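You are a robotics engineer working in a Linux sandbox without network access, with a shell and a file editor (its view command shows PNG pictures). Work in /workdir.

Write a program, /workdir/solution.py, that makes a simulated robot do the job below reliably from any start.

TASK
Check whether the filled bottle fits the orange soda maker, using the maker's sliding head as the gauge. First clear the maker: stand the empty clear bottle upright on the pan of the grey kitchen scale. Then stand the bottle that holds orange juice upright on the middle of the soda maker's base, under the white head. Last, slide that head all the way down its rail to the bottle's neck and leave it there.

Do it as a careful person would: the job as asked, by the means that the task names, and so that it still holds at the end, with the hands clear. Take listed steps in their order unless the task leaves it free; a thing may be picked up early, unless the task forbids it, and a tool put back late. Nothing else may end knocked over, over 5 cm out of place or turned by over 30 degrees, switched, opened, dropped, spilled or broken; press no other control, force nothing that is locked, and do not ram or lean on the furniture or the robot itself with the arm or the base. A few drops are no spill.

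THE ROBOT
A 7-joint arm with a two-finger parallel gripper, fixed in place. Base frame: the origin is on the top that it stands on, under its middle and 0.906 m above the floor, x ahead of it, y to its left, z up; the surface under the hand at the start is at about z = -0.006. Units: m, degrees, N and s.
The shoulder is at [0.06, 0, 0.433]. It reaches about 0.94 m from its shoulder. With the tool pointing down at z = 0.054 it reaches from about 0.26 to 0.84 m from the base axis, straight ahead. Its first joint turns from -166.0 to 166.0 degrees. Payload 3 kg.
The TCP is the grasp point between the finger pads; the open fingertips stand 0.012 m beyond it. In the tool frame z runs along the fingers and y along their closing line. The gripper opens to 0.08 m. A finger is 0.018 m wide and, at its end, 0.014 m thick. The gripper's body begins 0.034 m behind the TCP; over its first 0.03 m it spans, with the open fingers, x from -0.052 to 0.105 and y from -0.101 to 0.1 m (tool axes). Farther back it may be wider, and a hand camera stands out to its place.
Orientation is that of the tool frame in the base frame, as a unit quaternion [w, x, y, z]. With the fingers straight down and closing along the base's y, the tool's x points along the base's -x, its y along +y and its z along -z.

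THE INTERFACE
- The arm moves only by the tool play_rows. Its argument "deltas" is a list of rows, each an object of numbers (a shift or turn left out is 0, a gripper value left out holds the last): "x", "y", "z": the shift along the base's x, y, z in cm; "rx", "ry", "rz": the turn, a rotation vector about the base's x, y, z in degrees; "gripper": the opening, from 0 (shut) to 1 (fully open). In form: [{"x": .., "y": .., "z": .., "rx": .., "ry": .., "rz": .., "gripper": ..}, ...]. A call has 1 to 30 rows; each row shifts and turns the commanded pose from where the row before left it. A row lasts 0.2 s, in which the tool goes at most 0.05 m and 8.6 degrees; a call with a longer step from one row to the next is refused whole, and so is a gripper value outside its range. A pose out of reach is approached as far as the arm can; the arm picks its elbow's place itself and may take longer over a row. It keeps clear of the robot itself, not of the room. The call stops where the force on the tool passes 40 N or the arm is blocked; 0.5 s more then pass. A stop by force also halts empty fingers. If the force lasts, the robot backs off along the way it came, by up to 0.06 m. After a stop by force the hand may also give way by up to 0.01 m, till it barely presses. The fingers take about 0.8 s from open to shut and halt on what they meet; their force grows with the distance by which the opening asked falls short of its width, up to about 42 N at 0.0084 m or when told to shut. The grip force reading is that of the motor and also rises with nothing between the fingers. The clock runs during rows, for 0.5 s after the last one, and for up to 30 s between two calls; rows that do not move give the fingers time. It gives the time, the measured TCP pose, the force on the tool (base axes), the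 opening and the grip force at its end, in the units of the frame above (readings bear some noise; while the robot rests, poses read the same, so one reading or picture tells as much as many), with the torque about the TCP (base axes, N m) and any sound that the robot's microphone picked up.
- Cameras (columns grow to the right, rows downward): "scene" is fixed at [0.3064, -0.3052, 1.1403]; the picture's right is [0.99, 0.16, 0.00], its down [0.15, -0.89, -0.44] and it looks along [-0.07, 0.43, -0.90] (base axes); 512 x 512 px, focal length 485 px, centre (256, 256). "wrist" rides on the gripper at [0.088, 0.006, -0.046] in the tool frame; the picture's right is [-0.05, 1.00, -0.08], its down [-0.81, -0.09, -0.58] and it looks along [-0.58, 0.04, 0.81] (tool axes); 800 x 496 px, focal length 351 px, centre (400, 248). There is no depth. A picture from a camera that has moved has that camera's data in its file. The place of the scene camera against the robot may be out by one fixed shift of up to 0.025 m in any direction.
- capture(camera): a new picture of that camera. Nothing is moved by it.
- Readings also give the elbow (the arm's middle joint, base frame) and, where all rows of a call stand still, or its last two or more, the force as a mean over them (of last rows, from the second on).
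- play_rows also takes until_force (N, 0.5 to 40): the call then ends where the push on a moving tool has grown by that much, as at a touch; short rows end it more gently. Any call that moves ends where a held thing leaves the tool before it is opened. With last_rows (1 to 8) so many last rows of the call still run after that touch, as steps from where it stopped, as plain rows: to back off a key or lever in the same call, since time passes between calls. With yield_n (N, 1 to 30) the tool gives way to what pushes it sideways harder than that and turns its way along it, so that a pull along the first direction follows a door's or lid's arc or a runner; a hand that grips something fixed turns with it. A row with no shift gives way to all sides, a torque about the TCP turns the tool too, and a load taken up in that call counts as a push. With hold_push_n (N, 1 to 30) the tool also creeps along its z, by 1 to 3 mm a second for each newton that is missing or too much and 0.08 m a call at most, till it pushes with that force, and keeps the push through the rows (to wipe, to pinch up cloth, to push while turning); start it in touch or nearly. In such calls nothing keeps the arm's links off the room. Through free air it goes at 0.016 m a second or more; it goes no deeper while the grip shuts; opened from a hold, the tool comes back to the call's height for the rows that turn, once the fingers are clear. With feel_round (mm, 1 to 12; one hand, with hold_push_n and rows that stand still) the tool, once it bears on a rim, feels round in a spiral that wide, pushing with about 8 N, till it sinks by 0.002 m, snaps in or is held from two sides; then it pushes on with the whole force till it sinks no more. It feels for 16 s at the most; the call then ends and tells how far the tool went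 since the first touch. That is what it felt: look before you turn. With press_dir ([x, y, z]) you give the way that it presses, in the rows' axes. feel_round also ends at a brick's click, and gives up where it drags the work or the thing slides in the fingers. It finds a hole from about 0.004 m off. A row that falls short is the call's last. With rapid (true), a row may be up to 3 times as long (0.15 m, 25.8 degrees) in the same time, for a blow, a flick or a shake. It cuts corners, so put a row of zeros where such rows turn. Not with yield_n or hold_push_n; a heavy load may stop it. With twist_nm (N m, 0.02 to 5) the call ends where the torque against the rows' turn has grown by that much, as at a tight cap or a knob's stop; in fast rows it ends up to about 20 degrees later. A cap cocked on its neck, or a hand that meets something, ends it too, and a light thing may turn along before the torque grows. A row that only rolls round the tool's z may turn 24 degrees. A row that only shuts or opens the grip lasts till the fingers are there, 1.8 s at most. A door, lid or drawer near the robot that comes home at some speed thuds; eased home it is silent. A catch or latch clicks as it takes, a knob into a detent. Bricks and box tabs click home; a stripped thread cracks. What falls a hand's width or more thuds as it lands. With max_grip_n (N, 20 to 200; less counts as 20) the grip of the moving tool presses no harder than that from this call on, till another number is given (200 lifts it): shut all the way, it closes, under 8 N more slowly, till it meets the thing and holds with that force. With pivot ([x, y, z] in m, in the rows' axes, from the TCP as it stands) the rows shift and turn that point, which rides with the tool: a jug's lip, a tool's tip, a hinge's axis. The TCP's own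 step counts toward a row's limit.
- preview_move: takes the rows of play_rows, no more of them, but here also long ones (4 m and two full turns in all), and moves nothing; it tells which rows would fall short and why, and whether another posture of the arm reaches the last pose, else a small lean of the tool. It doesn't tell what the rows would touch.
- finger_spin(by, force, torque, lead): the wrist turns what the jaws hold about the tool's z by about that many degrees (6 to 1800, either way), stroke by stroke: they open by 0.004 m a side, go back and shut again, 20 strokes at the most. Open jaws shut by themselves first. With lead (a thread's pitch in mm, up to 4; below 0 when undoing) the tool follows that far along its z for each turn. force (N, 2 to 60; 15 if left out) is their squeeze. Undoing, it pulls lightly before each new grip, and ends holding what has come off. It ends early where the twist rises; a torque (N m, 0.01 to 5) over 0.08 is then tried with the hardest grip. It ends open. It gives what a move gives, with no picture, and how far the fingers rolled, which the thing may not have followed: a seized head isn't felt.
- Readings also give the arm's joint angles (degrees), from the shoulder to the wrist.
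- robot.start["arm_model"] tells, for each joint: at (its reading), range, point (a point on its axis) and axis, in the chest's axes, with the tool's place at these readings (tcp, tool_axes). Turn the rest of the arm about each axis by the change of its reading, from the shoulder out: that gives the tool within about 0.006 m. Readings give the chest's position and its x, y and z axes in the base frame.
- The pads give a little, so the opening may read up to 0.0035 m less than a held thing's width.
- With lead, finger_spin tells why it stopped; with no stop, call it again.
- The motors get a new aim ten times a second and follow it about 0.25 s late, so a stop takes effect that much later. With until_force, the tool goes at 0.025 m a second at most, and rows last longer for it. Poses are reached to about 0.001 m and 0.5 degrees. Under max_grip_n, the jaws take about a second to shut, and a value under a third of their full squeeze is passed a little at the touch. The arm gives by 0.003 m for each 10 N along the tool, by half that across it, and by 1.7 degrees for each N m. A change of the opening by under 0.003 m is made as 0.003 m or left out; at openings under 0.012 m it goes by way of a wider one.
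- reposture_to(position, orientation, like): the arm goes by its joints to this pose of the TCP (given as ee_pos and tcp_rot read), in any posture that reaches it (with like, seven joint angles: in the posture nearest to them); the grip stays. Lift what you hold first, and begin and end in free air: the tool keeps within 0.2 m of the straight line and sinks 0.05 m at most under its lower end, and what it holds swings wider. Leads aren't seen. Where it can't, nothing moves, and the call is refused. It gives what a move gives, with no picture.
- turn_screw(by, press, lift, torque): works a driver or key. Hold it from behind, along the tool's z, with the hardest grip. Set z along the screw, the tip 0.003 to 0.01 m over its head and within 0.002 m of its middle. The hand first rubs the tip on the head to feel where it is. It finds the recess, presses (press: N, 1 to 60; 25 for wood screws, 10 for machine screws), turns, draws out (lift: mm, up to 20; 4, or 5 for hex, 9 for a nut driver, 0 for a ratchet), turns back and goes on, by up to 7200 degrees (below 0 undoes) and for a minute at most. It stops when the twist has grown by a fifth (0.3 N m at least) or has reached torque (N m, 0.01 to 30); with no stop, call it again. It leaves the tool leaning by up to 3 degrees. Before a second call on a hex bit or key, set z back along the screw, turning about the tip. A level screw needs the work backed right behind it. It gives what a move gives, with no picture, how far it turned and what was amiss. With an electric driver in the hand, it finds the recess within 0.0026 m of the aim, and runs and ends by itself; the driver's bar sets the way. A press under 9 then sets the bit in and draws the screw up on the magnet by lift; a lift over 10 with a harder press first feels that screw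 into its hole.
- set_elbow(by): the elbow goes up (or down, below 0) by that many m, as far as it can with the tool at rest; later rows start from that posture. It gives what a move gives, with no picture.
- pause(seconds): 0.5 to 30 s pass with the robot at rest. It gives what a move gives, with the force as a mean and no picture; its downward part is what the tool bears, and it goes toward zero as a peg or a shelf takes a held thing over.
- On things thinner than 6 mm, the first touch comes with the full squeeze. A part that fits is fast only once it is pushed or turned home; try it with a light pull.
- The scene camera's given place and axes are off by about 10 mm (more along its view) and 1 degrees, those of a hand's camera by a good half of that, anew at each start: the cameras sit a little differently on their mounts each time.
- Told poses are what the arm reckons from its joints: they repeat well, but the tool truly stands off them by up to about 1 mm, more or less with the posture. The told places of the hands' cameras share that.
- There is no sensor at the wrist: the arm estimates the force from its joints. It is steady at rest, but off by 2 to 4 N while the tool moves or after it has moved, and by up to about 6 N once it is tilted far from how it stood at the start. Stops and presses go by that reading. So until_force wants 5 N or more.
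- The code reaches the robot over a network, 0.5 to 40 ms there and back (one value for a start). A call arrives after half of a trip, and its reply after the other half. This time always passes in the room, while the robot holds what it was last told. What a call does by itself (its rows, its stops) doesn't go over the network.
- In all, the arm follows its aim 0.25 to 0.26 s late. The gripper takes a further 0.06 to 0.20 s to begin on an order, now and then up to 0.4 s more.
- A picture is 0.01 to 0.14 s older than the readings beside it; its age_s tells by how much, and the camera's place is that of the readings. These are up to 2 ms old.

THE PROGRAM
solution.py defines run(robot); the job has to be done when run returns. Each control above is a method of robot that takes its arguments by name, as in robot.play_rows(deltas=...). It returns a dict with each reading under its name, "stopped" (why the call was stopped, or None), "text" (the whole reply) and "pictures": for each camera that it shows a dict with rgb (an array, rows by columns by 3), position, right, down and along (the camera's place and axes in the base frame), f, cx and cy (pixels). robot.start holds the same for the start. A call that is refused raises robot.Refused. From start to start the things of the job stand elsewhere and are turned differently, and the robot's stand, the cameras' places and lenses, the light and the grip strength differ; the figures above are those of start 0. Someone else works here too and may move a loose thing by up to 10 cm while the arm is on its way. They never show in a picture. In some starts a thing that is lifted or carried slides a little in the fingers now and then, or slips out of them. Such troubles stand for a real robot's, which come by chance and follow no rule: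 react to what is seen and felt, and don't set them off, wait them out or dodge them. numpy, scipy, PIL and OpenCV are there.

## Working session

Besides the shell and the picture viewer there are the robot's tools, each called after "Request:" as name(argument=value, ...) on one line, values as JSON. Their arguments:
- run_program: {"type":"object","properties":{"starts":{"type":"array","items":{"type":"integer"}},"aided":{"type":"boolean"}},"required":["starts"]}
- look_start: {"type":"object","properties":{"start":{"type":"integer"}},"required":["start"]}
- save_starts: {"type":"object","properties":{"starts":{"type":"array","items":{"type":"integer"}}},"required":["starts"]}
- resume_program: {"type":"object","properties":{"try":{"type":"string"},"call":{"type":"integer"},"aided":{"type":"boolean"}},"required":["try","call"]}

Start 0 reads:
time_s: 0.0
ee_pos: [0.1411, 0.3804, 0.5224]
tcp_rot: [0.0, 0.0, 1.0, 0.0]
force: [0.0, 0.0, 0.0]
wrist_torque: [0.0, 0.0, 0.0]
grip_width: 0.0801
gripper_force: 0.0
joint angles: [75.5, -30.9, 2.1, 135.5, 1.1, 75.4, 77.0]
elbow: [0.034, -0.088, 0.746]
chest position: [0.0, 0.0001, 0.433]
chest axes: [[1.0, 0.0, 0.0], [0.0, 1.0, 0.0], [0.0, 0.0, 1.0]]
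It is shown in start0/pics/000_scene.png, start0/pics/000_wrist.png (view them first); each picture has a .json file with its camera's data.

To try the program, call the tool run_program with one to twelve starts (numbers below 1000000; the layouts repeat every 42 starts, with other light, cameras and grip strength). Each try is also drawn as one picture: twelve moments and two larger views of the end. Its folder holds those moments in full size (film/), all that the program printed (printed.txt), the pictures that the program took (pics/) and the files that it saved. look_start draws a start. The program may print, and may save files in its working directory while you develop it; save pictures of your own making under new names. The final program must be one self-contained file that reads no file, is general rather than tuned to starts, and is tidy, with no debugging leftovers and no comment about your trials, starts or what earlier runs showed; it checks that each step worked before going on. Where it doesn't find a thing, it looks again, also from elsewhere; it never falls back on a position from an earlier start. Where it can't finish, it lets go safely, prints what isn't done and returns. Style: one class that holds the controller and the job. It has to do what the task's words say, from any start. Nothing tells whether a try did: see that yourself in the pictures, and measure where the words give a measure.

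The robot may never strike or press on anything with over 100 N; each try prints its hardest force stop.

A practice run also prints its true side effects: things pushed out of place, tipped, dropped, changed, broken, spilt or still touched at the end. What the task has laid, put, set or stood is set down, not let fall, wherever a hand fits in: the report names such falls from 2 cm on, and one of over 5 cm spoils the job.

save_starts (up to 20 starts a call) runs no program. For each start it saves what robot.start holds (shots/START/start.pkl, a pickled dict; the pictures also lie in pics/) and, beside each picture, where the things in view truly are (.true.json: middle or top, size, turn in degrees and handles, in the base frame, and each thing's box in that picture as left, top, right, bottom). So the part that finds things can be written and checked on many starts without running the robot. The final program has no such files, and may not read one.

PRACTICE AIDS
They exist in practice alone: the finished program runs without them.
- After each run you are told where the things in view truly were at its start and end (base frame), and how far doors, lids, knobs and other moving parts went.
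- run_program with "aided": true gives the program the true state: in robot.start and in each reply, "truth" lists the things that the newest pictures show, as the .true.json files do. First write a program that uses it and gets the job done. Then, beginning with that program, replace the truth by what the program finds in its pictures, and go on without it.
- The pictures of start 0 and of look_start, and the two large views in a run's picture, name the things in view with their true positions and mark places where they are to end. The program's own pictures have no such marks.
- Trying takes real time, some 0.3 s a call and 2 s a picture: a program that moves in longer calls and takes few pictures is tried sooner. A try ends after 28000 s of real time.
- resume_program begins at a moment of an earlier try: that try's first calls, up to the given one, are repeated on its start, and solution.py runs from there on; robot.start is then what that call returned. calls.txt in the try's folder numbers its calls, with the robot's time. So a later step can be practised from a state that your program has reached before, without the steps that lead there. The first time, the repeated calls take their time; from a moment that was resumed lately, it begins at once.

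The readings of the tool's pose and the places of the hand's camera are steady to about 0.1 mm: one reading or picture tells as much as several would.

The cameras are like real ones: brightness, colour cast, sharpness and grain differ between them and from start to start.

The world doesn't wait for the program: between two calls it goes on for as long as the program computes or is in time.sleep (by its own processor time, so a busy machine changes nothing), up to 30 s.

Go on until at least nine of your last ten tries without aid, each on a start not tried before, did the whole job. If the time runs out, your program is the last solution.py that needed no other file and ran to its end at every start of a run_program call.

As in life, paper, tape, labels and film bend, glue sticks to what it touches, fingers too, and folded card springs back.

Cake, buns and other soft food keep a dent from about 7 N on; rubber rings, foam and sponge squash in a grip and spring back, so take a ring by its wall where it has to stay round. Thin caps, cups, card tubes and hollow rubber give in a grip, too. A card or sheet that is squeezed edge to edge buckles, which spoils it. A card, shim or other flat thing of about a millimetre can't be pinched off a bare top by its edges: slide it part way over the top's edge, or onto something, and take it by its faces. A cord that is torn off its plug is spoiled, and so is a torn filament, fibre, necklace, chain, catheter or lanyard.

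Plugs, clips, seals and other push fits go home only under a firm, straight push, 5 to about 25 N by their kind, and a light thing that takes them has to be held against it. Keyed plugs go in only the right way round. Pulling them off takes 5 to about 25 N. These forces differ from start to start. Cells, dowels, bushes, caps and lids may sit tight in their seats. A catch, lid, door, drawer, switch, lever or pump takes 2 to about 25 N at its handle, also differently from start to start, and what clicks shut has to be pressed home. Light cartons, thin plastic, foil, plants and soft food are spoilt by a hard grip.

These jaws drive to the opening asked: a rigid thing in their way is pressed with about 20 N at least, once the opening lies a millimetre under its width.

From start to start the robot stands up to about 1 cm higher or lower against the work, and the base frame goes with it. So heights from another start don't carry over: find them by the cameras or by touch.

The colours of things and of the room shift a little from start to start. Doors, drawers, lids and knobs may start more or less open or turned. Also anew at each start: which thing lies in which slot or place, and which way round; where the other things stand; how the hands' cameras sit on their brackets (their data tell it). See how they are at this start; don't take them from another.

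```bash
cd /workdir; ls -laR . | head -50; cat start0/pics/*.json; nproc; python3 -V; pip list 2>/dev/null
```

```text
.:
total 16
drwxr-xr-x  4 agent agent 4096 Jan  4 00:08 .
drwxr-xr-x 22 root  root  4096 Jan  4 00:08 ..
drwxr-xr-x  2 agent agent 4096 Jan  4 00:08 pics
drwxr-xr-x  3 agent agent 4096 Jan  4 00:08 start0

./pics:
total 8
drwxr-xr-x 2 agent agent 4096 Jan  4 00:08 .
drwxr-xr-x 4 agent agent 4096 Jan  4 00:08 ..

./start0:
total 12
drwxr-xr-x 3 agent agent 4096 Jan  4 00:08 .
drwxr-xr-x 4 agent agent 4096 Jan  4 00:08 ..
drwxr-xr-x 2 agent agent 4096 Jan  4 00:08 pics

./start0/pics:
total 968
drwxr-xr-x 2 agent agent   4096 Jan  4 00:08 .
drwxr-xr-x 3 agent agent   4096 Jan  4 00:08 ..
-rw-r--r-- 1 agent agent    198 Jan  1  1970 000_scene.json
-rw-r--r-- 1 agent agent 389552 Jan  1  1970 000_scene.png
-rw-r--r-- 1 agent agent    197 Jan  1  1970 000_wrist.json
-rw-r--r-- 1 agent agent 580123 Jan  1  1970 000_wrist.png
{"position": [0.3064, -0.3052, 1.1403], "right": [0.9864, 0.1642, 0.0], "down": [0.1478, -0.8878, -0.4358], "along": [-0.0716, 0.4299, -0.9001], "f": 485.2, "cx": 256.0, "cy": 256.0, "age_s": 0.096}{"position": [0.0535, 0.3857, 0.5682], "right": [0.0462, 0.9953, 0.085], "down": [0.8137, -0.0868, 0.5748], "along": [0.5794, 0.0425, -0.8139], "f": 350.6, "cx": 400.0, "cy": 248.0, "age_s": 0.102}2
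Python 3.13.15
```

View /workdir/start0/pics/000_scene.png

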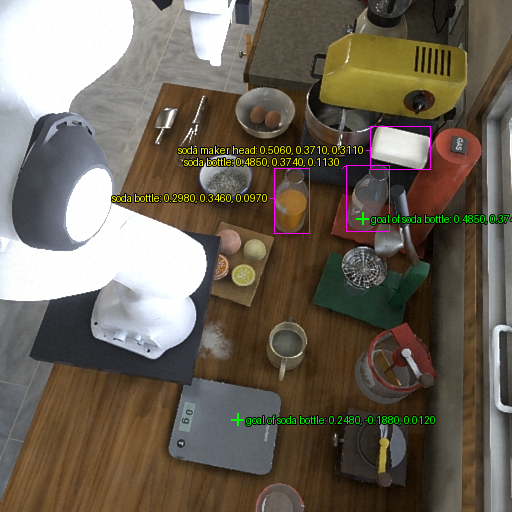

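View /workdir/start0/pics/000_wrist.png

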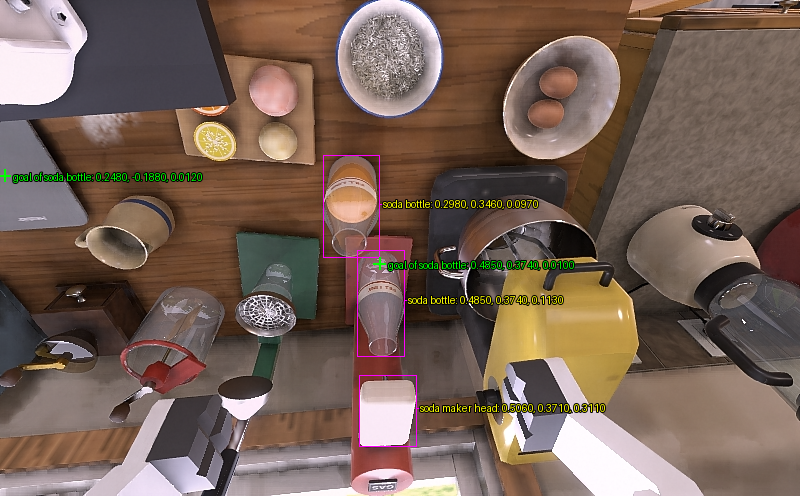

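Request:
save_starts(starts=[0,1,2,3,4,5,6,7,8,9,10,11,12,13,14,15,16,17,18,19])

```text
shots/0: start.pkl, pics/000_scene.true.json, pics/000_wrist.true.json
shots/1: start.pkl, pics/000_scene.true.json, pics/000_wrist.true.json
shots/2: start.pkl, pics/000_scene.true.json, pics/000_wrist.true.json
shots/3: start.pkl, pics/000_scene.true.json, pics/000_wrist.true.json
shots/4: start.pkl, pics/000_scene.true.json, pics/000_wrist.true.json
shots/5: start.pkl, pics/000_scene.true.json, pics/000_wrist.true.json
shots/6: start.pkl, pics/000_scene.true.json, pics/000_wrist.true.json
shots/7: start.pkl, pics/000_scene.true.json, pics/000_wrist.true.json
shots/8: start.pkl, pics/000_scene.true.json, pics/000_wrist.true.json
shots/9: start.pkl, pics/000_scene.true.json, pics/000_wrist.true.json
shots/10: start.pkl, pics/000_scene.true.json, pics/000_wrist.true.json
shots/11: start.pkl, pics/000_scene.true.json, pics/000_wrist.true.json
shots/12: start.pkl, pics/000_scene.true.json, pics/000_wrist.true.json
shots/13: start.pkl, pics/000_scene.true.json, pics/000_wrist.true.json
shots/14: start.pkl, pics/000_scene.true.json, pics/000_wrist.true.json
shots/15: start.pkl, pics/000_scene.true.json, pics/000_wrist.true.json
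shots/16: start.pkl, pics/000_scene.true.json, pics/000_wrist.true.json
shots/17: start.pkl, pics/000_scene.true.json, pics/000_wrist.true.json
shots/18: start.pkl, pics/000_scene.true.json, pics/000_wrist.true.json
shots/19: start.pkl, pics/000_scene.true.json, pics/000_wrist.true.json
```

```bash
cd /workdir; ls shots/0 shots/0/pics; cat shots/0/pics/*.true.json; python3 -c "
import pickle
d=pickle.load(open('shots/0/start.pkl','rb'))
for k,v in d.items():
    if k!='pictures': print(k,':',v)
for k,v in d['pictures'].items(): print(k,{a:(b if a!='rgb' else b.shape) for a,b in v.items()})
import cv2,scipy,numpy;print(cv2.__version__,scipy.__version__,numpy.__version__)
"; python3 -c "import torch"; python3 -c "import sklearn"; python3 -c "import matplotlib"; python3 -c "import numba"; which gcc g++ cc; free -g; df -h .
```

```text
shots/0:
pics
start.pkl

shots/0/pics:
000_scene.json
000_scene.png
000_scene.true.json
000_wrist.json
000_wrist.png
000_wrist.true.json
{"time_s": 0.0, "things": [{"name": "soda bottle", "centre": [0.485, 0.374, 0.113], "size": [0.08, 0.077, 0.206], "yaw": -98.0, "tilt": 0, "foot_top_z": [0.01, 0.216], "box": [346, 165, 389, 231]}, {"name": "kitchen scale pan", "top": [0.248, -0.188, 0.012], "size": [0.146, 0.14], "yaw": -91.0}, {"name": "soda bottle", "centre": [0.298, 0.346, 0.097], "size": [0.08, 0.077, 0.206], "yaw": -87.0, "tilt": 0, "foot_top_z": [-0.006, 0.2], "box": [274, 168, 309, 233]}, {"name": "soda maker base", "top": [0.485, 0.374, 0.01], "size": [0.028, 0.028], "yaw": -98.0}, {"name": "soda maker head", "centre": [0.506, 0.371, 0.311], "handles": [[0.47, 0.376, 0.312]], "moves": "slides", "axis": [0.0, 0.0, -1.0], "now": 0.0004, "shut_open": [0.0, 0.075], "box": [370, 126, 430, 169]}]}{"time_s": 0.0, "things": [{"name": "soda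 bottle", "centre": [0.485, 0.374, 0.113], "size": [0.08, 0.077, 0.206], "yaw": -98.0, "tilt": 0, "foot_top_z": [0.01, 0.216], "box": [357, 250, 404, 356]}, {"name": "kitchen scale pan", "top": [0.248, -0.188, 0.012], "size": [0.146, 0.14], "yaw": -91.0}, {"name": "soda bottle", "centre": [0.298, 0.346, 0.097], "size": [0.08, 0.077, 0.206], "yaw": -87.0, "tilt": 0, "foot_top_z": [-0.006, 0.2], "box": [323, 155, 379, 257]}, {"name": "soda maker base", "top": [0.485, 0.374, 0.01], "size": [0.028, 0.028], "yaw": -98.0}, {"name": "soda maker head", "centre": [0.506, 0.371, 0.311], "handles": [[0.47, 0.376, 0.312]], "moves": "slides", "axis": [0.0, 0.0, -1.0], "now": 0.0004, "shut_open": [0.0, 0.075], "box": [359, 375, 416, 446]}]}stopped : None
text : time_s: 0.0
ee_pos: [0.1411, 0.3804, 0.5224]
tcp_rot: [0.0, 0.0, 1.0, 0.0]
force: [0.0, 0.0, 0.0]
wrist_torque: [0.0, 0.0, 0.0]
grip_width: 0.0801
gripper_force: 0.0
joint angles: [75.5, -30.9, 2.1, 135.5, 1.1, 75.4, 77.0]
elbow: [0.034, -0.088, 0.746]
chest position: [0.0, 0.0001, 0.433]
chest axes: [[1.0, 0.0, 0.0], [0.0, 1.0, 0.0], [0.0, 0.0, 1.0]]
time_s : 0.0
ee_pos : [0.1411, 0.3804, 0.5224]
tcp_rot : [0.0, 0.0, 1.0, 0.0]
force : [0.0, 0.0, 0.0]
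wrist_torque : [0.0, 0.0, 0.0]
grip_width : 0.0801
gripper_force : 0.0
joint angles : [75.5, -30.9, 2.1, 135.5, 1.1, 75.4, 77.0]
elbow : [0.034, -0.088, 0.746]
chest position : [0.0, 0.0001, 0.433]
chest axes : [[1.0, 0.0, 0.0], [0.0, 1.0, 0.0], [0.0, 0.0, 1.0]]
arm_model : {'at': [75.5, -30.93, 2.05, 135.53, 1.08, 75.39, 76.99], 'range': [[-164.0, 164.0], [-99.0, 99.0], [-164.0, 164.0], [6.0, 174.0], [-164.0, 164.0], [-33.0, 179.0], [-209.0, 119.0]], 'point': [[0.06, 0.0, 0.0], [0.06, 0.0, 0.0], [0.0193, -0.1572, 0.2711], [0.0342, -0.088, 0.3135], [0.121, 0.2946, 0.2964], [0.121, 0.2946, 0.2964], [0.1409, 0.3804, 0.1894]], 'axis': [[0.0, 0.0, 1.0], [-0.9681, 0.2504, 0.0], [-0.1287, -0.4976, 0.8578], [-0.9752, 0.2205, -0.0184], [0.2179, 0.9428, -0.2523], [-0.9743, 0.2252, -0.0002], [0.0002, -0.0001, -1.0]], 'slides': [False, False, False, False, False, False, False], 'tcp': [0.1409, 0.3804, 0.0894], 'tool_axes': [[-1.0, 0.0, -0.0002], [0.0, 1.0, -0.0001], [0.0002, -0.0001, -1.0]]}
scene {'position': array([ 0.3064, -0.3052,  1.1403]), 'right': array([0.9864, 0.1642, 0.    ]), 'down': array([ 0.1478, -0.8878, -0.4358]), 'along': array([-0.0716,  0.4299, -0.9001]), 'f': 485.2, 'cx': 256.0, 'cy': 256.0, 'age_s': 0.096, 'rgb': (512, 512, 3)}
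wrist {'position': array([0.0535, 0.3857, 0.5682]), 'right': array([0.0462, 0.9953, 0.085 ]), 'down': array([ 0.8137, -0.0868,  0.5748]), 'along': array([ 0.5794,  0.0425, -0.8139]), 'f': 350.6, 'cx': 400.0, 'cy': 248.0, 'age_s': 0.102, 'rgb': (496, 800, 3)}
4.12.0 1.16.1 2.3.5
               total        used        free      shared  buff/cache   available
Mem:               3           0           3           0           0           3
Swap:              0           0           0
Filesystem      Size  Used Avail Use% Mounted on
/dev/vda        252G  1.4G   80G   2% /Traceback (most recent call last):
  File "<string>", line 1, in <module>
    import torch
ModuleNotFoundError: No module named 'torch'
Traceback (most recent call last):
  File "<string>", line 1, in <module>
    import sklearn
ModuleNotFoundError: No module named 'sklearn'
Traceback (most recent call last):
  File "<string>", line 1, in <module>
    import matplotlib
ModuleNotFoundError: No module named 'matplotlib'
Traceback (most recent call last):
  File "<string>", line 1, in <module>
    import numba
ModuleNotFoundError: No module named 'numba'
which: no gcc in (/usr/local/sbin:/usr/local/bin:/usr/sbin:/usr/bin:/sbin:/bin)
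which: no g++ in (/usr/local/sbin:/usr/local/bin:/usr/sbin:/usr/bin:/sbin:/bin)
which: no cc in (/usr/local/sbin:/usr/local/bin:/usr/sbin:/usr/bin:/sbin:/bin)
```

Request:
save_starts(starts=[20,21,22,23,24,25,26,27,28,29])

```text
shots/20: start.pkl, pics/000_scene.true.json, pics/000_wrist.true.json
shots/21: start.pkl, pics/000_scene.true.json, pics/000_wrist.true.json
shots/22: start.pkl, pics/000_scene.true.json, pics/000_wrist.true.json
shots/23: start.pkl, pics/000_scene.true.json, pics/000_wrist.true.json
shots/24: start.pkl, pics/000_scene.true.json, pics/000_wrist.true.json
shots/25: start.pkl, pics/000_scene.true.json, pics/000_wrist.true.json
shots/26: start.pkl, pics/000_scene.true.json, pics/000_wrist.true.json
shots/27: start.pkl, pics/000_scene.true.json, pics/000_wrist.true.json
shots/28: start.pkl, pics/000_scene.true.json, pics/000_wrist.true.json
shots/29: start.pkl, pics/000_scene.true.json, pics/000_wrist.true.json
```

```bash
cd /workdir; mkdir -p dev; cat > dev/summ.py <<'E'
import pickle,json,numpy as np,cv2
for s in range(30):
    d=pickle.load(open(f'shots/{s}/start.pkl','rb'))
    t=json.load(open(f'shots/{s}/pics/000_scene.true.json'))['things']
    w=json.load(open(f'shots/{s}/pics/000_wrist.true.json'))['things']
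    print(s,d['ee_pos'],d['tcp_rot'],d['joint angles'],d['pictures']['scene']['position'],d['pictures']['scene']['along'],d['pictures']['scene']['f'],d['pictures']['wrist']['f'])
    for x in t: print('   ',{k:v for k,v in x.items() if k not in('moves','axis','tilt')})
for cam,(n,m) in (('scene',(3,2)),('wrist',(2,3))):
  for g in range(5):
    ims=[]
    for s in range(g*6,g*6+6):
        im=pickle.load(open(f'shots/{s}/start.pkl','rb'))['pictures'][cam]['rgb'][:,:,::-1].copy()
        cv2.putText(im,str(s),(5,25),0,0.9,(0,0,255),2);ims.append(im)
    cv2.imwrite(f'dev/{cam}{g}.png',np.vstack([np.hstack(ims[i*n:i*n+n]) for i in range(m)]))
E
python3 dev/summ.py | cut -c1-200 | head -90
```

```text
0 [0.1411, 0.3804, 0.5224] [0.0, 0.0, 1.0, 0.0] [75.5, -30.9, 2.1, 135.5, 1.1, 75.4, 77.0] [ 0.3064 -0.3052  1.1403] [-0.0716  0.4299 -0.9001] 485.2 350.6
    {'name': 'soda bottle', 'centre': [0.485, 0.374, 0.113], 'size': [0.08, 0.077, 0.206], 'yaw': -98.0, 'foot_top_z': [0.01, 0.216], 'box': [346, 165, 389, 231]}
    {'name': 'kitchen scale pan', 'top': [0.248, -0.188, 0.012], 'size': [0.146, 0.14], 'yaw': -91.0}
    {'name': 'soda bottle', 'centre': [0.298, 0.346, 0.097], 'size': [0.08, 0.077, 0.206], 'yaw': -87.0, 'foot_top_z': [-0.006, 0.2], 'box': [274, 168, 309, 233]}
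    {'name': 'soda maker base', 'top': [0.485, 0.374, 0.01], 'size': [0.028, 0.028], 'yaw': -98.0}
    {'name': 'soda maker head', 'centre': [0.506, 0.371, 0.311], 'handles': [[0.47, 0.376, 0.312]], 'now': 0.0004, 'shut_open': [0.0, 0.075], 'box': [370, 126, 430, 169]}
1 [0.4126, 0.3568, 0.5008] [0.0, 0.0, 1.0, 0.001] [42.2, -10.4, 2.9, 120.0, 0.6, 70.3, 44.9] [ 0.584  -0.5501  0.9409] [-0.3613  0.6153 -0.7006] 465.9 317.8
    {'name': 'soda bottle', 'centre': [0.512, 0.345, 0.117], 'size': [0.08, 0.077, 0.206], 'yaw': -102.0, 'foot_top_z': [0.014, 0.22], 'box': [385, 226, 427, 301]}
    {'name': 'kitchen scale pan', 'top': [0.274, -0.228, 0.016], 'size': [0.146, 0.14], 'yaw': -85.0}
    {'name': 'soda bottle', 'centre': [0.39, 0.135, 0.101], 'size': [0.08, 0.077, 0.206], 'yaw': 14.0, 'foot_top_z': [-0.002, 0.204], 'box': [310, 269, 349, 345]}
    {'name': 'soda maker base', 'top': [0.512, 0.345, 0.014], 'size': [0.028, 0.028], 'yaw': -102.0}
    {'name': 'soda maker head', 'centre': [0.533, 0.341, 0.315], 'handles': [[0.497, 0.348, 0.316]], 'now': 0.0004, 'shut_open': [0.0, 0.075], 'box': [407, 183, 468, 224]}
    {'name': 'soda maker gas button', 'centre': [0.635, 0.32, 0.361], 'handles': [[0.635, 0.32, 0.363]], 'now': -0.0, 'shut_open': [0.0, 0.003], 'box': [481, 197, 503, 213]}
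    {'name': 'stand mixer speed dial', 'centre': [0.594, 0.491, 0.286], 'handles': [[0.594, 0.492, 0.286]], 'pivot': [0.595, 0.502, 0.286], 'now': 0.0, 'shut_open': [0.0, 120.0], 'box': [468, 178, 483
    {'name': 'stand mixer head', 'centre': [0.525, 0.568, 0.284], 'handles': [[0.348, 0.579, 0.286]], 'pivot': [0.649, 0.56, 0.23], 'now': -0.0, 'shut_open': [0.0, 50.0], 'box': [380, 123, 512, 200]}
    {'name': 'citrus press lever', 'centre': [0.566, 0.144, 0.31], 'handles': [[0.546, 0.147, 0.404]], 'pivot': [0.644, 0.136, 0.198], 'now': 59.9, 'shut_open': [-8.0, 70.0], 'box': [407, 205, 455, 31
    {'name': 'soda maker', 'centre': [0.566, 0.334, 0.178], 'size': [0.13, 0.24, 0.36], 'yaw': -102.0, 'foot_top_z': [-0.002, 0.358], 'box': [366, 193, 512, 334]}
    {'name': 'stand mixer beater', 'centre': [0.444, 0.573, 0.129], 'pivot': [0.444, 0.573, 0.186], 'now': 0.0, 'shut_open': [0.0, 180.0], 'box': [402, 188, 414, 206]}
    {'name': 'mixer bowl', 'centre': [0.443, 0.555, 0.114], 'size': [0.237, 0.2, 0.15], 'yaw': -94.0, 'foot_top_z': [0.039, 0.189], 'handles': [[0.436, 0.443, 0.139]], 'box': [372, 169, 425, 237]}
2 [0.4061, 0.2679, 0.5416] [0.0, 0.0, 1.0, 0.0] [35.4, -22.2, 2.0, 125.5, 0.8, 76.7, 37.0] [ 0.0593 -0.153   1.1834] [ 0.1941  0.1506 -0.9694] 453.6 354.0
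    {'name': 'soda bottle', 'centre': [0.458, 0.365, 0.116], 'size': [0.08, 0.077, 0.206], 'yaw': -91.0, 'foot_top_z': [0.013, 0.219], 'box': [190, 96, 223, 157]}
    {'name': 'kitchen scale pan', 'top': [0.205, -0.213, 0.015], 'size': [0.146, 0.14], 'yaw': -95.0}
    {'name': 'soda bottle', 'centre': [0.338, 0.22, 0.1], 'size': [0.08, 0.077, 0.206], 'yaw': -1.0, 'foot_top_z': [-0.003, 0.203], 'box': [202, 169, 236, 221]}
    {'name': 'soda maker base', 'top': [0.458, 0.365, 0.013], 'size': [0.028, 0.028], 'yaw': -91.0}
    {'name': 'soda maker head', 'centre': [0.48, 0.365, 0.314], 'handles': [[0.443, 0.365, 0.314]], 'now': 0.0004, 'shut_open': [0.0, 0.075], 'box': [172, 46, 227, 99]}
    {'name': 'soda maker gas button', 'centre': [0.583, 0.363, 0.359], 'handles': [[0.583, 0.363, 0.362]], 'now': -0.0, 'shut_open': [0.0, 0.003]}
    {'name': 'citrus press lever', 'centre': [0.523, 0.147, 0.309], 'handles': [[0.502, 0.149, 0.402]], 'pivot': [0.6, 0.141, 0.197], 'now': 59.9, 'shut_open': [-8.0, 70.0], 'box': [271, 83, 309, 140]
    {'name': 'stand mixer speed dial', 'centre': [0.544, 0.518, 0.285], 'handles': [[0.544, 0.519, 0.285]], 'pivot': [0.544, 0.529, 0.285], 'now': 0.0, 'shut_open': [0.0, 120.0]}
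    {'name': 'stand mixer head', 'centre': [0.473, 0.594, 0.282], 'handles': [[0.296, 0.601, 0.285]], 'pivot': [0.597, 0.588, 0.229], 'now': -0.0, 'shut_open': [0.0, 50.0], 'box': [100, 32, 173, 68]}
    {'name': 'soda maker', 'centre': [0.513, 0.364, 0.177], 'size': [0.13, 0.24, 0.36], 'yaw': -91.0, 'foot_top_z': [-0.003, 0.357], 'box': [199, 20, 265, 175]}
3 [0.371, 0.3685, 0.5377] [0.0, -0.001, 1.0, 0.0] [46.9, -14.3, 2.6, 118.6, 0.7, 75.7, 49.2] [ 0.0494 -1.3368  1.1349] [ 0.1213  0.8449 -0.521 ] 703.4 333.4
    {'name': 'soda bottle', 'centre': [0.484, 0.395, 0.112], 'size': [0.08, 0.077, 0.206], 'yaw': -90.0, 'foot_top_z': [0.009, 0.215], 'box': [312, 206, 341, 278]}
    {'name': 'kitchen scale pan', 'top': [0.273, -0.17, 0.011], 'size': [0.146, 0.14], 'yaw': -99.0}
    {'name': 'soda bottle', 'centre': [0.328, 0.171, 0.096], 'size': [0.08, 0.077, 0.206], 'yaw': -173.0, 'foot_top_z': [-0.007, 0.199], 'box': [271, 256, 302, 334]}
    {'name': 'soda maker head', 'centre': [0.506, 0.396, 0.31], 'handles': [[0.469, 0.395, 0.31]], 'now': 0.0004, 'shut_open': [0.0, 0.075], 'box': [315, 167, 360, 193]}
    {'name': 'soda maker gas button', 'centre': [0.609, 0.396, 0.355], 'handles': [[0.609, 0.396, 0.358]], 'now': -0.0, 'shut_open': [0.0, 0.003], 'box': [368, 156, 382, 164]}
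    {'name': 'citrus press lever', 'centre': [0.507, 0.21, 0.305], 'handles': [[0.487, 0.206, 0.398]], 'pivot': [0.584, 0.224, 0.193], 'now': 59.9, 'shut_open': [-8.0, 70.0], 'box': [339, 165, 378, 24
    {'name': 'stand mixer speed dial', 'centre': [0.539, 0.548, 0.281], 'handles': [[0.539, 0.55, 0.281]], 'pivot': [0.539, 0.56, 0.281], 'now': 0.0, 'shut_open': [0.0, 120.0], 'box': [329, 158, 341, 
    {'name': 'stand mixer head', 'centre': [0.464, 0.621, 0.278], 'handles': [[0.288, 0.619, 0.281]], 'pivot': [0.589, 0.622, 0.225], 'now': -0.0, 'shut_open': [0.0, 50.0], 'box': [245, 128, 362, 189]
    {'name': 'soda maker', 'centre': [0.539, 0.396, 0.173], 'size': [0.13, 0.24, 0.36], 'yaw': -90.0, 'foot_top_z': [-0.007, 0.353], 'box': [299, 154, 391, 289]}
4 [0.363, 0.1968, 0.5634] [0.0, 0.0, 1.0, 0.001] [27.3, -36.0, 4.2, 133.2, 2.6, 82.7, 30.4] [ 0.36   -0.6404  0.8579] [-0.1712  0.7558 -0.632 ] 468.6 363.9
    {'name': 'soda bottle', 'centre': [0.445, 0.413, 0.112], 'size': [0.08, 0.077, 0.206], 'yaw': -83.0, 'foot_top_z': [0.009, 0.215], 'box': [346, 196, 382, 272]}
    {'name': 'kitchen scale pan', 'top': [0.277, -0.168, 0.011], 'size': [0.146, 0.14], 'yaw': -86.0}
    {'name': 'soda bottle', 'centre': [0.321, 0.373, 0.096], 'size': [0.08, 0.077, 0.206], 'yaw': -144.0, 'foot_top_z': [-0.007, 0.199], 'box': [300, 205, 333, 280]}
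    {'name': 'soda maker base', 'top': [0.445, 0.413, 0.009], 'size': [0.028, 0.028], 'yaw': -83.0}
    {'name': 'soda maker head', 'centre': [0.466, 0.416, 0.31], 'handles': [[0.43, 0.412, 0.311]], 'now': 0.0004, 'shut_open': [0.0, 0.075], 'box': [361, 155, 412, 183]}
    {'name': 'citrus press lever', 'centre': [0.5, 0.21, 0.305], 'handles': [[0.483, 0.198, 0.398]], 'pivot': [0.562, 0.256, 0.193], 'now': 59.9, 'shut_open': [-8.0, 70.0], 'box': [381, 164, 423, 253]
    {'name': 'soda maker gas button', 'centre': [0.569, 0.428, 0.356], 'handles': [[0.569, 0.428, 0.358]], 'now': -0.0, 'shut_open': [0.0, 0.003], 'box': [426, 147, 443, 157]}
    {'name': 'kitchen window sash', 'centre': [0.745, 0.013, 0.477], 'handles': [[0.702, 0.01, 0.29]], 'now': -0.0, 'shut_open': [0.0, 0.305], 'box': [473, 35, 512, 247]}
5 [0.3472, 0.3209, 0.5568] [0.001, 0.001, 1.0, 0.0] [44.2, -23.5, 3.3, 124.4, 1.3, 79.0, 47.1] [-0.3994  0.5015  0.7751] [ 0.8357 -0.2783 -0.4735] 607.2 305.2
    {'name': 'soda bottle', 'centre': [0.465, 0.514, 0.114], 'size': [0.08, 0.077, 0.206], 'yaw': -87.0, 'foot_top_z': [0.011, 0.217], 'box': [51, 311, 108, 429]}
    {'name': 'kitchen scale pan', 'top': [0.296, -0.077, 0.013], 'size': [0.146, 0.14], 'yaw': -97.0}
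    {'name': 'soda bottle', 'centre': [0.375, 0.261, 0.098], 'size': [0.08, 0.077, 0.206], 'yaw': -72.0, 'foot_top_z': [-0.005, 0.201], 'box': [211, 325, 259, 441]}
    {'name': 'soda maker base', 'top': [0.465, 0.514, 0.011], 'size': [0.028, 0.028], 'yaw': -87.0}
    {'name': 'soda maker head', 'centre': [0.487, 0.515, 0.312], 'handles': [[0.45, 0.513, 0.313]], 'now': 0.0004, 'shut_open': [0.0, 0.075], 'box': [35, 236, 88, 292]}
    {'name': 'citrus press lever', 'centre': [0.547, 0.322, 0.307], 'handles': [[0.527, 0.32, 0.401]], 'pivot': [0.625, 0.328, 0.195], 'now': 59.9, 'shut_open': [-8.0, 70.0], 'box': [158, 169, 198, 27
    {'name': 'soda maker gas button', 'centre': [0.59, 0.522, 0.358], 'handles': [[0.59, 0.522, 0.36]], 'now': -0.0, 'shut_open': [0.0, 0.003], 'box': [38, 205, 64, 216]}
6 [0.461, 0.1319, 0.5663] [0.0, 0.0, 1.0, 0.0] [15.1, -24.9, 2.5, 124.2, 1.1, 80.6, 17.2] [ 0.0867 -0.943   1.0913] [ 0.1126  0.7588 -0.6415] 607.9 345.2
    {'name': 'soda bottle', 'centre': [0.484, 0.336, 0.109], 'size': [0.08, 0.077, 0.206], 'yaw': -95.0, 'foot_top_z': [0.006, 0.212], 'box': [314, 189, 347, 263]}
    {'name': 'kitchen scale pan', 'top': [0.226, -0.222, 0.008], 'size': [0.146, 0.14], 'yaw': -88.0}
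    {'name': 'soda bottle', 'centre': [0.339, 0.249, 0.093], 'size': [0.08, 0.077, 0.206], 'yaw': 75.0, 'foot_top_z': [-0.01, 0.196], 'box': [268, 218, 300, 293]}
    {'name': 'soda maker base', 'top': [0.484, 0.336, 0.006], 'size': [0.028, 0.028], 'yaw': -95.0}
    {'name': 'soda maker head', 'centre': [0.505, 0.334, 0.307], 'handles': [[0.469, 0.337, 0.308]], 'now': 0.0004, 'shut_open': [0.0, 0.075], 'box': [322, 149, 369, 177]}
    {'name': 'citrus press lever', 'centre': [0.53, 0.139, 0.302], 'handles': [[0.509, 0.136, 0.396]], 'pivot': [0.607, 0.15, 0.19], 'now': 59.9, 'shut_open': [-8.0, 70.0], 'box': [360, 158, 402, 238]
    {'name': 'soda maker gas button', 'centre': [0.608, 0.325, 0.353], 'handles': [[0.608, 0.325, 0.355]], 'now': -0.0, 'shut_open': [0.0, 0.003], 'box': [382, 139, 397, 149]}
    {'name': 'kitchen window sash', 'centre': [0.723, -0.099, 0.474], 'handles': [[0.68, -0.095, 0.287]], 'now': -0.0, 'shut_open': [0.0, 0.305], 'box': [421, 0, 512, 308]}
    {'name': 'churn crank', 'centre': [0.519, -0.1, 0.195], 'handles': [[0.528, -0.115, 0.206]], 'pivot': [0.498, -0.063, 0.176], 'now': -0.0, 'shut_open': [0.0, 360.0], 'box': [380, 303, 415, 325]}
7 [0.1805, 0.4366, 0.5021] [-0.001, -0.001, 1.0, -0.001] [72.7, -18.9, 1.6, 128.3, 0.6, 70.7, 74.0] [ 0.1943 -0.9982  1.0129] [ 0.0348  0.8058 -0.5911] 602.3 326.7
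    {'name': 'soda bottle', 'centre': [0.517, 0.36, 0.114], 'size': [0.08, 0.077, 0.206], 'yaw': -99.0, 'foot_top_z': [0.011, 0.217], 'box': [346, 179, 381, 254]}
    {'name': 'kitchen scale pan', 'top': [0.268, -0.233, 0.013], 'size': [0.146, 0.14], 'yaw': -104.0}
    {'name': 'soda bottle', 'centre': [0.392, 0.166, 0.098], 'size': [0.08, 0.077, 0.206], 'yaw': 61.0, 'foot_top_z': [-0.005, 0.201], 'box': [309, 226, 344, 306]}
    {'name': 'soda maker base', 'top': [0.517, 0.36, 0.011], 'size': [0.028, 0.028], 'yaw': -99.0}
    {'name': 'soda maker head', 'centre': [0.538, 0.357, 0.312], 'handles': [[0.502, 0.363, 0.313]], 'now': 0.0004, 'shut_open': [0.0, 0.075], 'box': [358, 137, 405, 165]}
    {'name': 'stand mixer head', 'centre': [0.534, 0.582, 0.281], 'handles': [[0.358, 0.592, 0.283]], 'pivot': [0.658, 0.575, 0.227], 'now': -0.0, 'shut_open': [0.0, 50.0], 'box': [298, 94, 426, 155]}
8 [-0.045, 0.416, 0.5735] [-0.001, 0.0, 1.0, 0.0] [68.2, -27.6, 28.5, 121.8, 13.0, 83.1, 92.3] [ 0.7877 -0.6413  1.1021] [-0.4577  0.5872 -0.6676] 565.9 304.2
    {'name': 'soda bottle', 'centre': [0.232, 0.498, 0.111], 'size': [0.08, 0.077, 0.206], 'yaw': -48.0, 'foot_top_z': [0.008, 0.214], 'box': [332, 186, 365, 255]}
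    {'name': 'kitchen scale pan', 'top': [0.425, -0.094, 0.01], 'size': [0.146, 0.14], 'yaw': -42.0}
    {'name': 'soda bottle', 'centre': [0.224, 0.294, 0.095], 'size': [0.08, 0.077, 0.206], 'yaw': 88.0, 'foot_top_z': [-0.008, 0.198], 'box': [289, 225, 322, 298]}
    {'name': 'soda maker base', 'top': [0.232, 0.498, 0.008], 'size': [0.028, 0.028], 'yaw': -48.0}
    {'name': 'soda maker head', 'centre': [0.248, 0.512, 0.309], 'handles': [[0.221, 0.488, 0.31]], 'now': 0.0004, 'shut_open': [0.0, 0.075], 'box': [343, 147, 391, 174]}
    {'name': 'stand mixer head', 'centre': [0.077, 0.676, 0.278], 'handles': [[-0.061, 0.565, 0.28]], 'pivot': [0.174, 0.754, 0.224], 'now': -0.0, 'shut_open': [0.0, 50.0], 'box': [279, 95, 403, 156]}
    {'name': 'stand mixer speed dial', 'centre': [0.18, 0.665, 0.28], 'handles': [[0.179, 0.667, 0.28]], 'pivot': [0.173, 0.674, 0.28], 'now': 0.0, 'shut_open': [0.0, 120.0], 'box': [365, 129, 377, 14
9 [0.4947, -0.1209, 0.5683] [-0.001, 0.001, 1.0, 0.0] [-13.6, -19.7, -1.6, 119.3, -0.6, 80.5, -14.9] [ 0.0741 -0.6435  0.9036] [ 0.262   0.692  -0.6726] 432.4 328.4
    {'name': 'soda bottle', 'centre': [0.534, 0.328, 0.116], 'size': [0.08, 0.077, 0.206], 'yaw': -102.0, 'foot_top_z': [0.013, 0.219], 'box': [266, 171, 294, 237]}
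    {'name': 'kitchen scale pan', 'top': [0.231, -0.233, 0.015], 'size': [0.146, 0.14], 'yaw': -95.0}
    {'name': 'soda bottle', 'centre': [0.372, 0.199, 0.1], 'size': [0.08, 0.077, 0.206], 'yaw': 121.0, 'foot_top_z': [-0.003, 0.203], 'box': [229, 213, 259, 284]}
    {'name': 'soda maker base', 'top': [0.534, 0.328, 0.013], 'size': [0.028, 0.028], 'yaw': -102.0}
    {'name': 'soda maker head', 'centre': [0.555, 0.323, 0.314], 'handles': [[0.519, 0.331, 0.314]], 'now': 0.0004, 'shut_open': [0.0, 0.075], 'box': [267, 131, 313, 158]}
    {'name': 'kitchen window sash', 'centre': [0.739, -0.118, 0.481], 'handles': [[0.696, -0.113, 0.294]], 'now': -0.0, 'shut_open': [0.0, 0.305], 'box': [342, 0, 512, 311]}
    {'name': 'citrus press lever', 'centre': [0.574, 0.124, 0.309], 'handles': [[0.554, 0.124, 0.402]], 'pivot': [0.652, 0.12, 0.197], 'now': 59.9, 'shut_open': [-8.0, 70.0], 'box': [315, 133, 354, 21Traceback (most recent call last):
  File "/workdir/dev/summ.py", line 7, in <module>
    for x in t: print('   ',{k:v for k,v in x.items() if k not in('moves','axis','tilt')})
                ~~~~~^^^^^^^^^^^^^^^^^^^^^^^^^^^^^^^^^^^^^^^^^^^^^^^^^^^^^^^^^^^^^^^^^^^^^
BrokenPipeError: [Errno 32] Broken pipe
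```

View /workdir/dev/scene0.png

```text
The path /workdir/dev/scene0.png does not exist. Please provide a valid path.
```

View /workdir/dev/wrist0.png

```text
The path /workdir/dev/wrist0.png does not exist. Please provide a valid path.
```

```bash
cd /workdir; python3 dev/summ.py > dev/summ.txt; cat > dev/s2.py <<'E'
import pickle,json,numpy as np
for s in range(30):
    d=pickle.load(open(f'shots/{s}/start.pkl','rb'))
    t=json.load(open(f'shots/{s}/pics/000_scene.true.json'))['things']+json.load(open(f'shots/{s}/pics/000_wrist.true.json'))['things']
    b=[x for x in t if x['name']=='soda bottle']
    e=max(b,key=lambda x:x['centre'][2]); j=min(b,key=lambda x:x['centre'][2])
    p=[x for x in t if x['name']=='kitchen scale pan']
    a=np.radians(e['yaw']+90);R=np.array([[np.cos(a),np.sin(a)],[-np.sin(a),np.cos(a)]])
    print(s,'ee',np.round(d['ee_pos'],2),'E',e['centre'],e['yaw']+90,'J',j['centre'],'rel',np.round(R@(np.array(j['centre'][:2])-e['centre'][:2]),3),'P',p and (p[0]['top'],p[0]['yaw']+90),len(set(tuple(x['centre']) for x in b)),e['size'])
E
python3 dev/s2.py
```

```text
0 ee [0.14 0.38 0.52] E [0.485, 0.374, 0.113] -8.0 J [0.298, 0.346, 0.097] rel [-0.181 -0.054] P ([0.248, -0.188, 0.012], -1.0) 2 [0.08, 0.077, 0.206]
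1 ee [0.41 0.36 0.5 ] E [0.512, 0.345, 0.117] -12.0 J [0.39, 0.135, 0.101] rel [-0.076 -0.231] P ([0.274, -0.228, 0.016], 5.0) 2 [0.08, 0.077, 0.206]
2 ee [0.41 0.27 0.54] E [0.458, 0.365, 0.116] -1.0 J [0.338, 0.22, 0.1] rel [-0.117 -0.147] P ([0.205, -0.213, 0.015], -5.0) 2 [0.08, 0.077, 0.206]
3 ee [0.37 0.37 0.54] E [0.484, 0.395, 0.112] 0.0 J [0.328, 0.171, 0.096] rel [-0.156 -0.224] P ([0.273, -0.17, 0.011], -9.0) 2 [0.08, 0.077, 0.206]
4 ee [0.36 0.2  0.56] E [0.445, 0.413, 0.112] 7.0 J [0.321, 0.373, 0.096] rel [-0.128 -0.025] P ([0.277, -0.168, 0.011], 4.0) 2 [0.08, 0.077, 0.206]
5 ee [0.35 0.32 0.56] E [0.465, 0.514, 0.114] 3.0 J [0.375, 0.261, 0.098] rel [-0.103 -0.248] P ([0.296, -0.077, 0.013], -7.0) 2 [0.08, 0.077, 0.206]
6 ee [0.46 0.13 0.57] E [0.484, 0.336, 0.109] -5.0 J [0.339, 0.249, 0.093] rel [-0.137 -0.099] P ([0.226, -0.222, 0.008], 2.0) 2 [0.08, 0.077, 0.206]
7 ee [0.18 0.44 0.5 ] E [0.517, 0.36, 0.114] -9.0 J [0.392, 0.166, 0.098] rel [-0.093 -0.211] P ([0.268, -0.233, 0.013], -14.0) 2 [0.08, 0.077, 0.206]
8 ee [-0.04  0.42  0.57] E [0.232, 0.498, 0.111] 42.0 J [0.224, 0.294, 0.095] rel [-0.142 -0.146] P ([0.425, -0.094, 0.01], 48.0) 2 [0.08, 0.077, 0.206]
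9 ee [ 0.49 -0.12  0.57] E [0.534, 0.328, 0.116] -12.0 J [0.372, 0.199, 0.1] rel [-0.132 -0.16 ] P ([0.231, -0.233, 0.015], -5.0) 2 [0.08, 0.077, 0.206]
10 ee [0.32 0.37 0.57] E [0.525, 0.401, 0.117] 5.0 J [0.397, 0.389, 0.101] rel [-0.129 -0.001] P ([0.287, -0.159, 0.016], -13.0) 2 [0.08, 0.077, 0.206]
11 ee [0.49 0.16 0.53] E [0.789, 0.069, 0.116] -43.0 J [0.601, 0.064, 0.1] rel [-0.134 -0.132] P ([0.241, -0.144, 0.015], -51.0) 2 [0.08, 0.077, 0.206]
12 ee [0.48 0.25 0.53] E [0.49, 0.352, 0.118] 10.0 J [0.348, 0.33, 0.102] rel [-0.144  0.003] P ([0.264, -0.216, 0.017], 7.0) 2 [0.08, 0.077, 0.206]
13 ee [ 0.49 -0.17  0.57] E [0.51, 0.251, 0.119] -11.0 J [0.367, 0.094, 0.103] rel [-0.11  -0.181] P ([0.258, -0.322, 0.018], 3.0) 2 [0.08, 0.077, 0.206]
14 ee [ 0.4  -0.03  0.57] E [0.423, 0.431, 0.118] 1.0 J [0.274, 0.428, 0.102] rel [-0.149 -0.   ] P ([0.265, -0.137, 0.017], -8.0) 2 [0.08, 0.077, 0.206]
15 ee [ 0.27 -0.27  0.56] E [0.602, -0.088, 0.112] -46.0 J [0.405, -0.111, 0.096] rel [-0.12  -0.158] P ([0.038, -0.308, 0.011], -60.0) 2 [0.08, 0.077, 0.206]
16 ee [0.28 0.4  0.54] E [0.498, 0.349, 0.111] 7.0 J [0.351, 0.277, 0.095] rel [-0.155 -0.054] P ([0.288, -0.211, 0.01], -8.0) 2 [0.08, 0.077, 0.206]
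17 ee [ 0.43 -0.04  0.5 ] E [0.599, -0.042, 0.115] -35.0 J [0.421, -0.04, 0.099] rel [-0.147 -0.1  ] P ([0.064, -0.3, 0.014], -48.0) 2 [0.08, 0.077, 0.206]
18 ee [ 0.45 -0.13  0.56] E [0.455, 0.377, 0.11] -5.0 J [0.352, 0.164, 0.094] rel [-0.084 -0.221] P ([0.294, -0.228, 0.009], 13.0) 2 [0.08, 0.077, 0.206]
19 ee [0.42 0.02 0.57] E [0.504, 0.412, 0.116] -3.0 J [0.362, 0.348, 0.1] rel [-0.138 -0.071] P ([0.279, -0.201, 0.015], -4.0) 2 [0.08, 0.077, 0.206]
20 ee [0.33 0.42 0.55] E [0.454, 0.581, 0.117] 0.0 J [0.309, 0.466, 0.101] rel [-0.145 -0.115] P ([0.265, 0.018, 0.016], -4.0) 2 [0.08, 0.077, 0.206]
21 ee [0.3  0.42 0.52] E [0.496, 0.543, 0.111] 7.0 J [0.399, 0.37, 0.095] rel [-0.117 -0.16 ] P ([0.29, -0.021, 0.01], 14.0) 2 [0.08, 0.077, 0.206]
22 ee [ 0.5  -0.16  0.57] E [0.475, 0.307, 0.115] -2.0 J [0.354, 0.229, 0.099] rel [-0.118 -0.082] P ([0.286, -0.295, 0.014], 4.0) 2 [0.08, 0.077, 0.206]
23 ee [0.38 0.28 0.56] E [0.514, 0.349, 0.119] 10.0 J [0.385, 0.319, 0.103] rel [-0.132 -0.007] P ([0.29, -0.192, 0.018], -7.0) 2 [0.08, 0.077, 0.206]
24 ee [ 0.48 -0.03  0.5 ] E [0.519, 0.33, 0.111] -4.0 J [0.355, 0.355, 0.095] rel [-0.165  0.013] P ([0.221, -0.241, 0.01], -7.0) 2 [0.08, 0.077, 0.206]
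25 ee [0.38 0.35 0.53] E [0.385, 0.413, 0.11] 8.0 J [0.372, 0.243, 0.094] rel [-0.037 -0.167] P ([0.306, -0.154, 0.009], 13.0) 2 [0.08, 0.077, 0.206]
26 ee [0.38 0.12 0.5 ] E [0.537, 0.313, 0.113] -1.0 J [0.381, 0.334, 0.097] rel [-0.156  0.018] P ([0.248, -0.231, 0.012], -11.0) 2 [0.08, 0.077, 0.206]
27 ee [0.32 0.34 0.58] E [0.537, 0.314, 0.117] 2.0 J [0.413, 0.168, 0.101] rel [-0.129 -0.142] P ([0.257, -0.25, 0.016], -19.0) 2 [0.08, 0.077, 0.206]
28 ee [0.4  0.11 0.51] E [0.486, 0.361, 0.119] 2.0 J [0.312, 0.321, 0.103] rel [-0.175 -0.034] P ([0.228, -0.23, 0.018], 0.0) 2 [0.08, 0.077, 0.206]
29 ee [0.1  0.53 0.52] E [0.436, 0.444, 0.115] 14.0 J [0.285, 0.454, 0.099] rel [-0.144  0.046] P ([0.306, -0.136, 0.014], -2.0) 2 [0.08, 0.077, 0.206]
```

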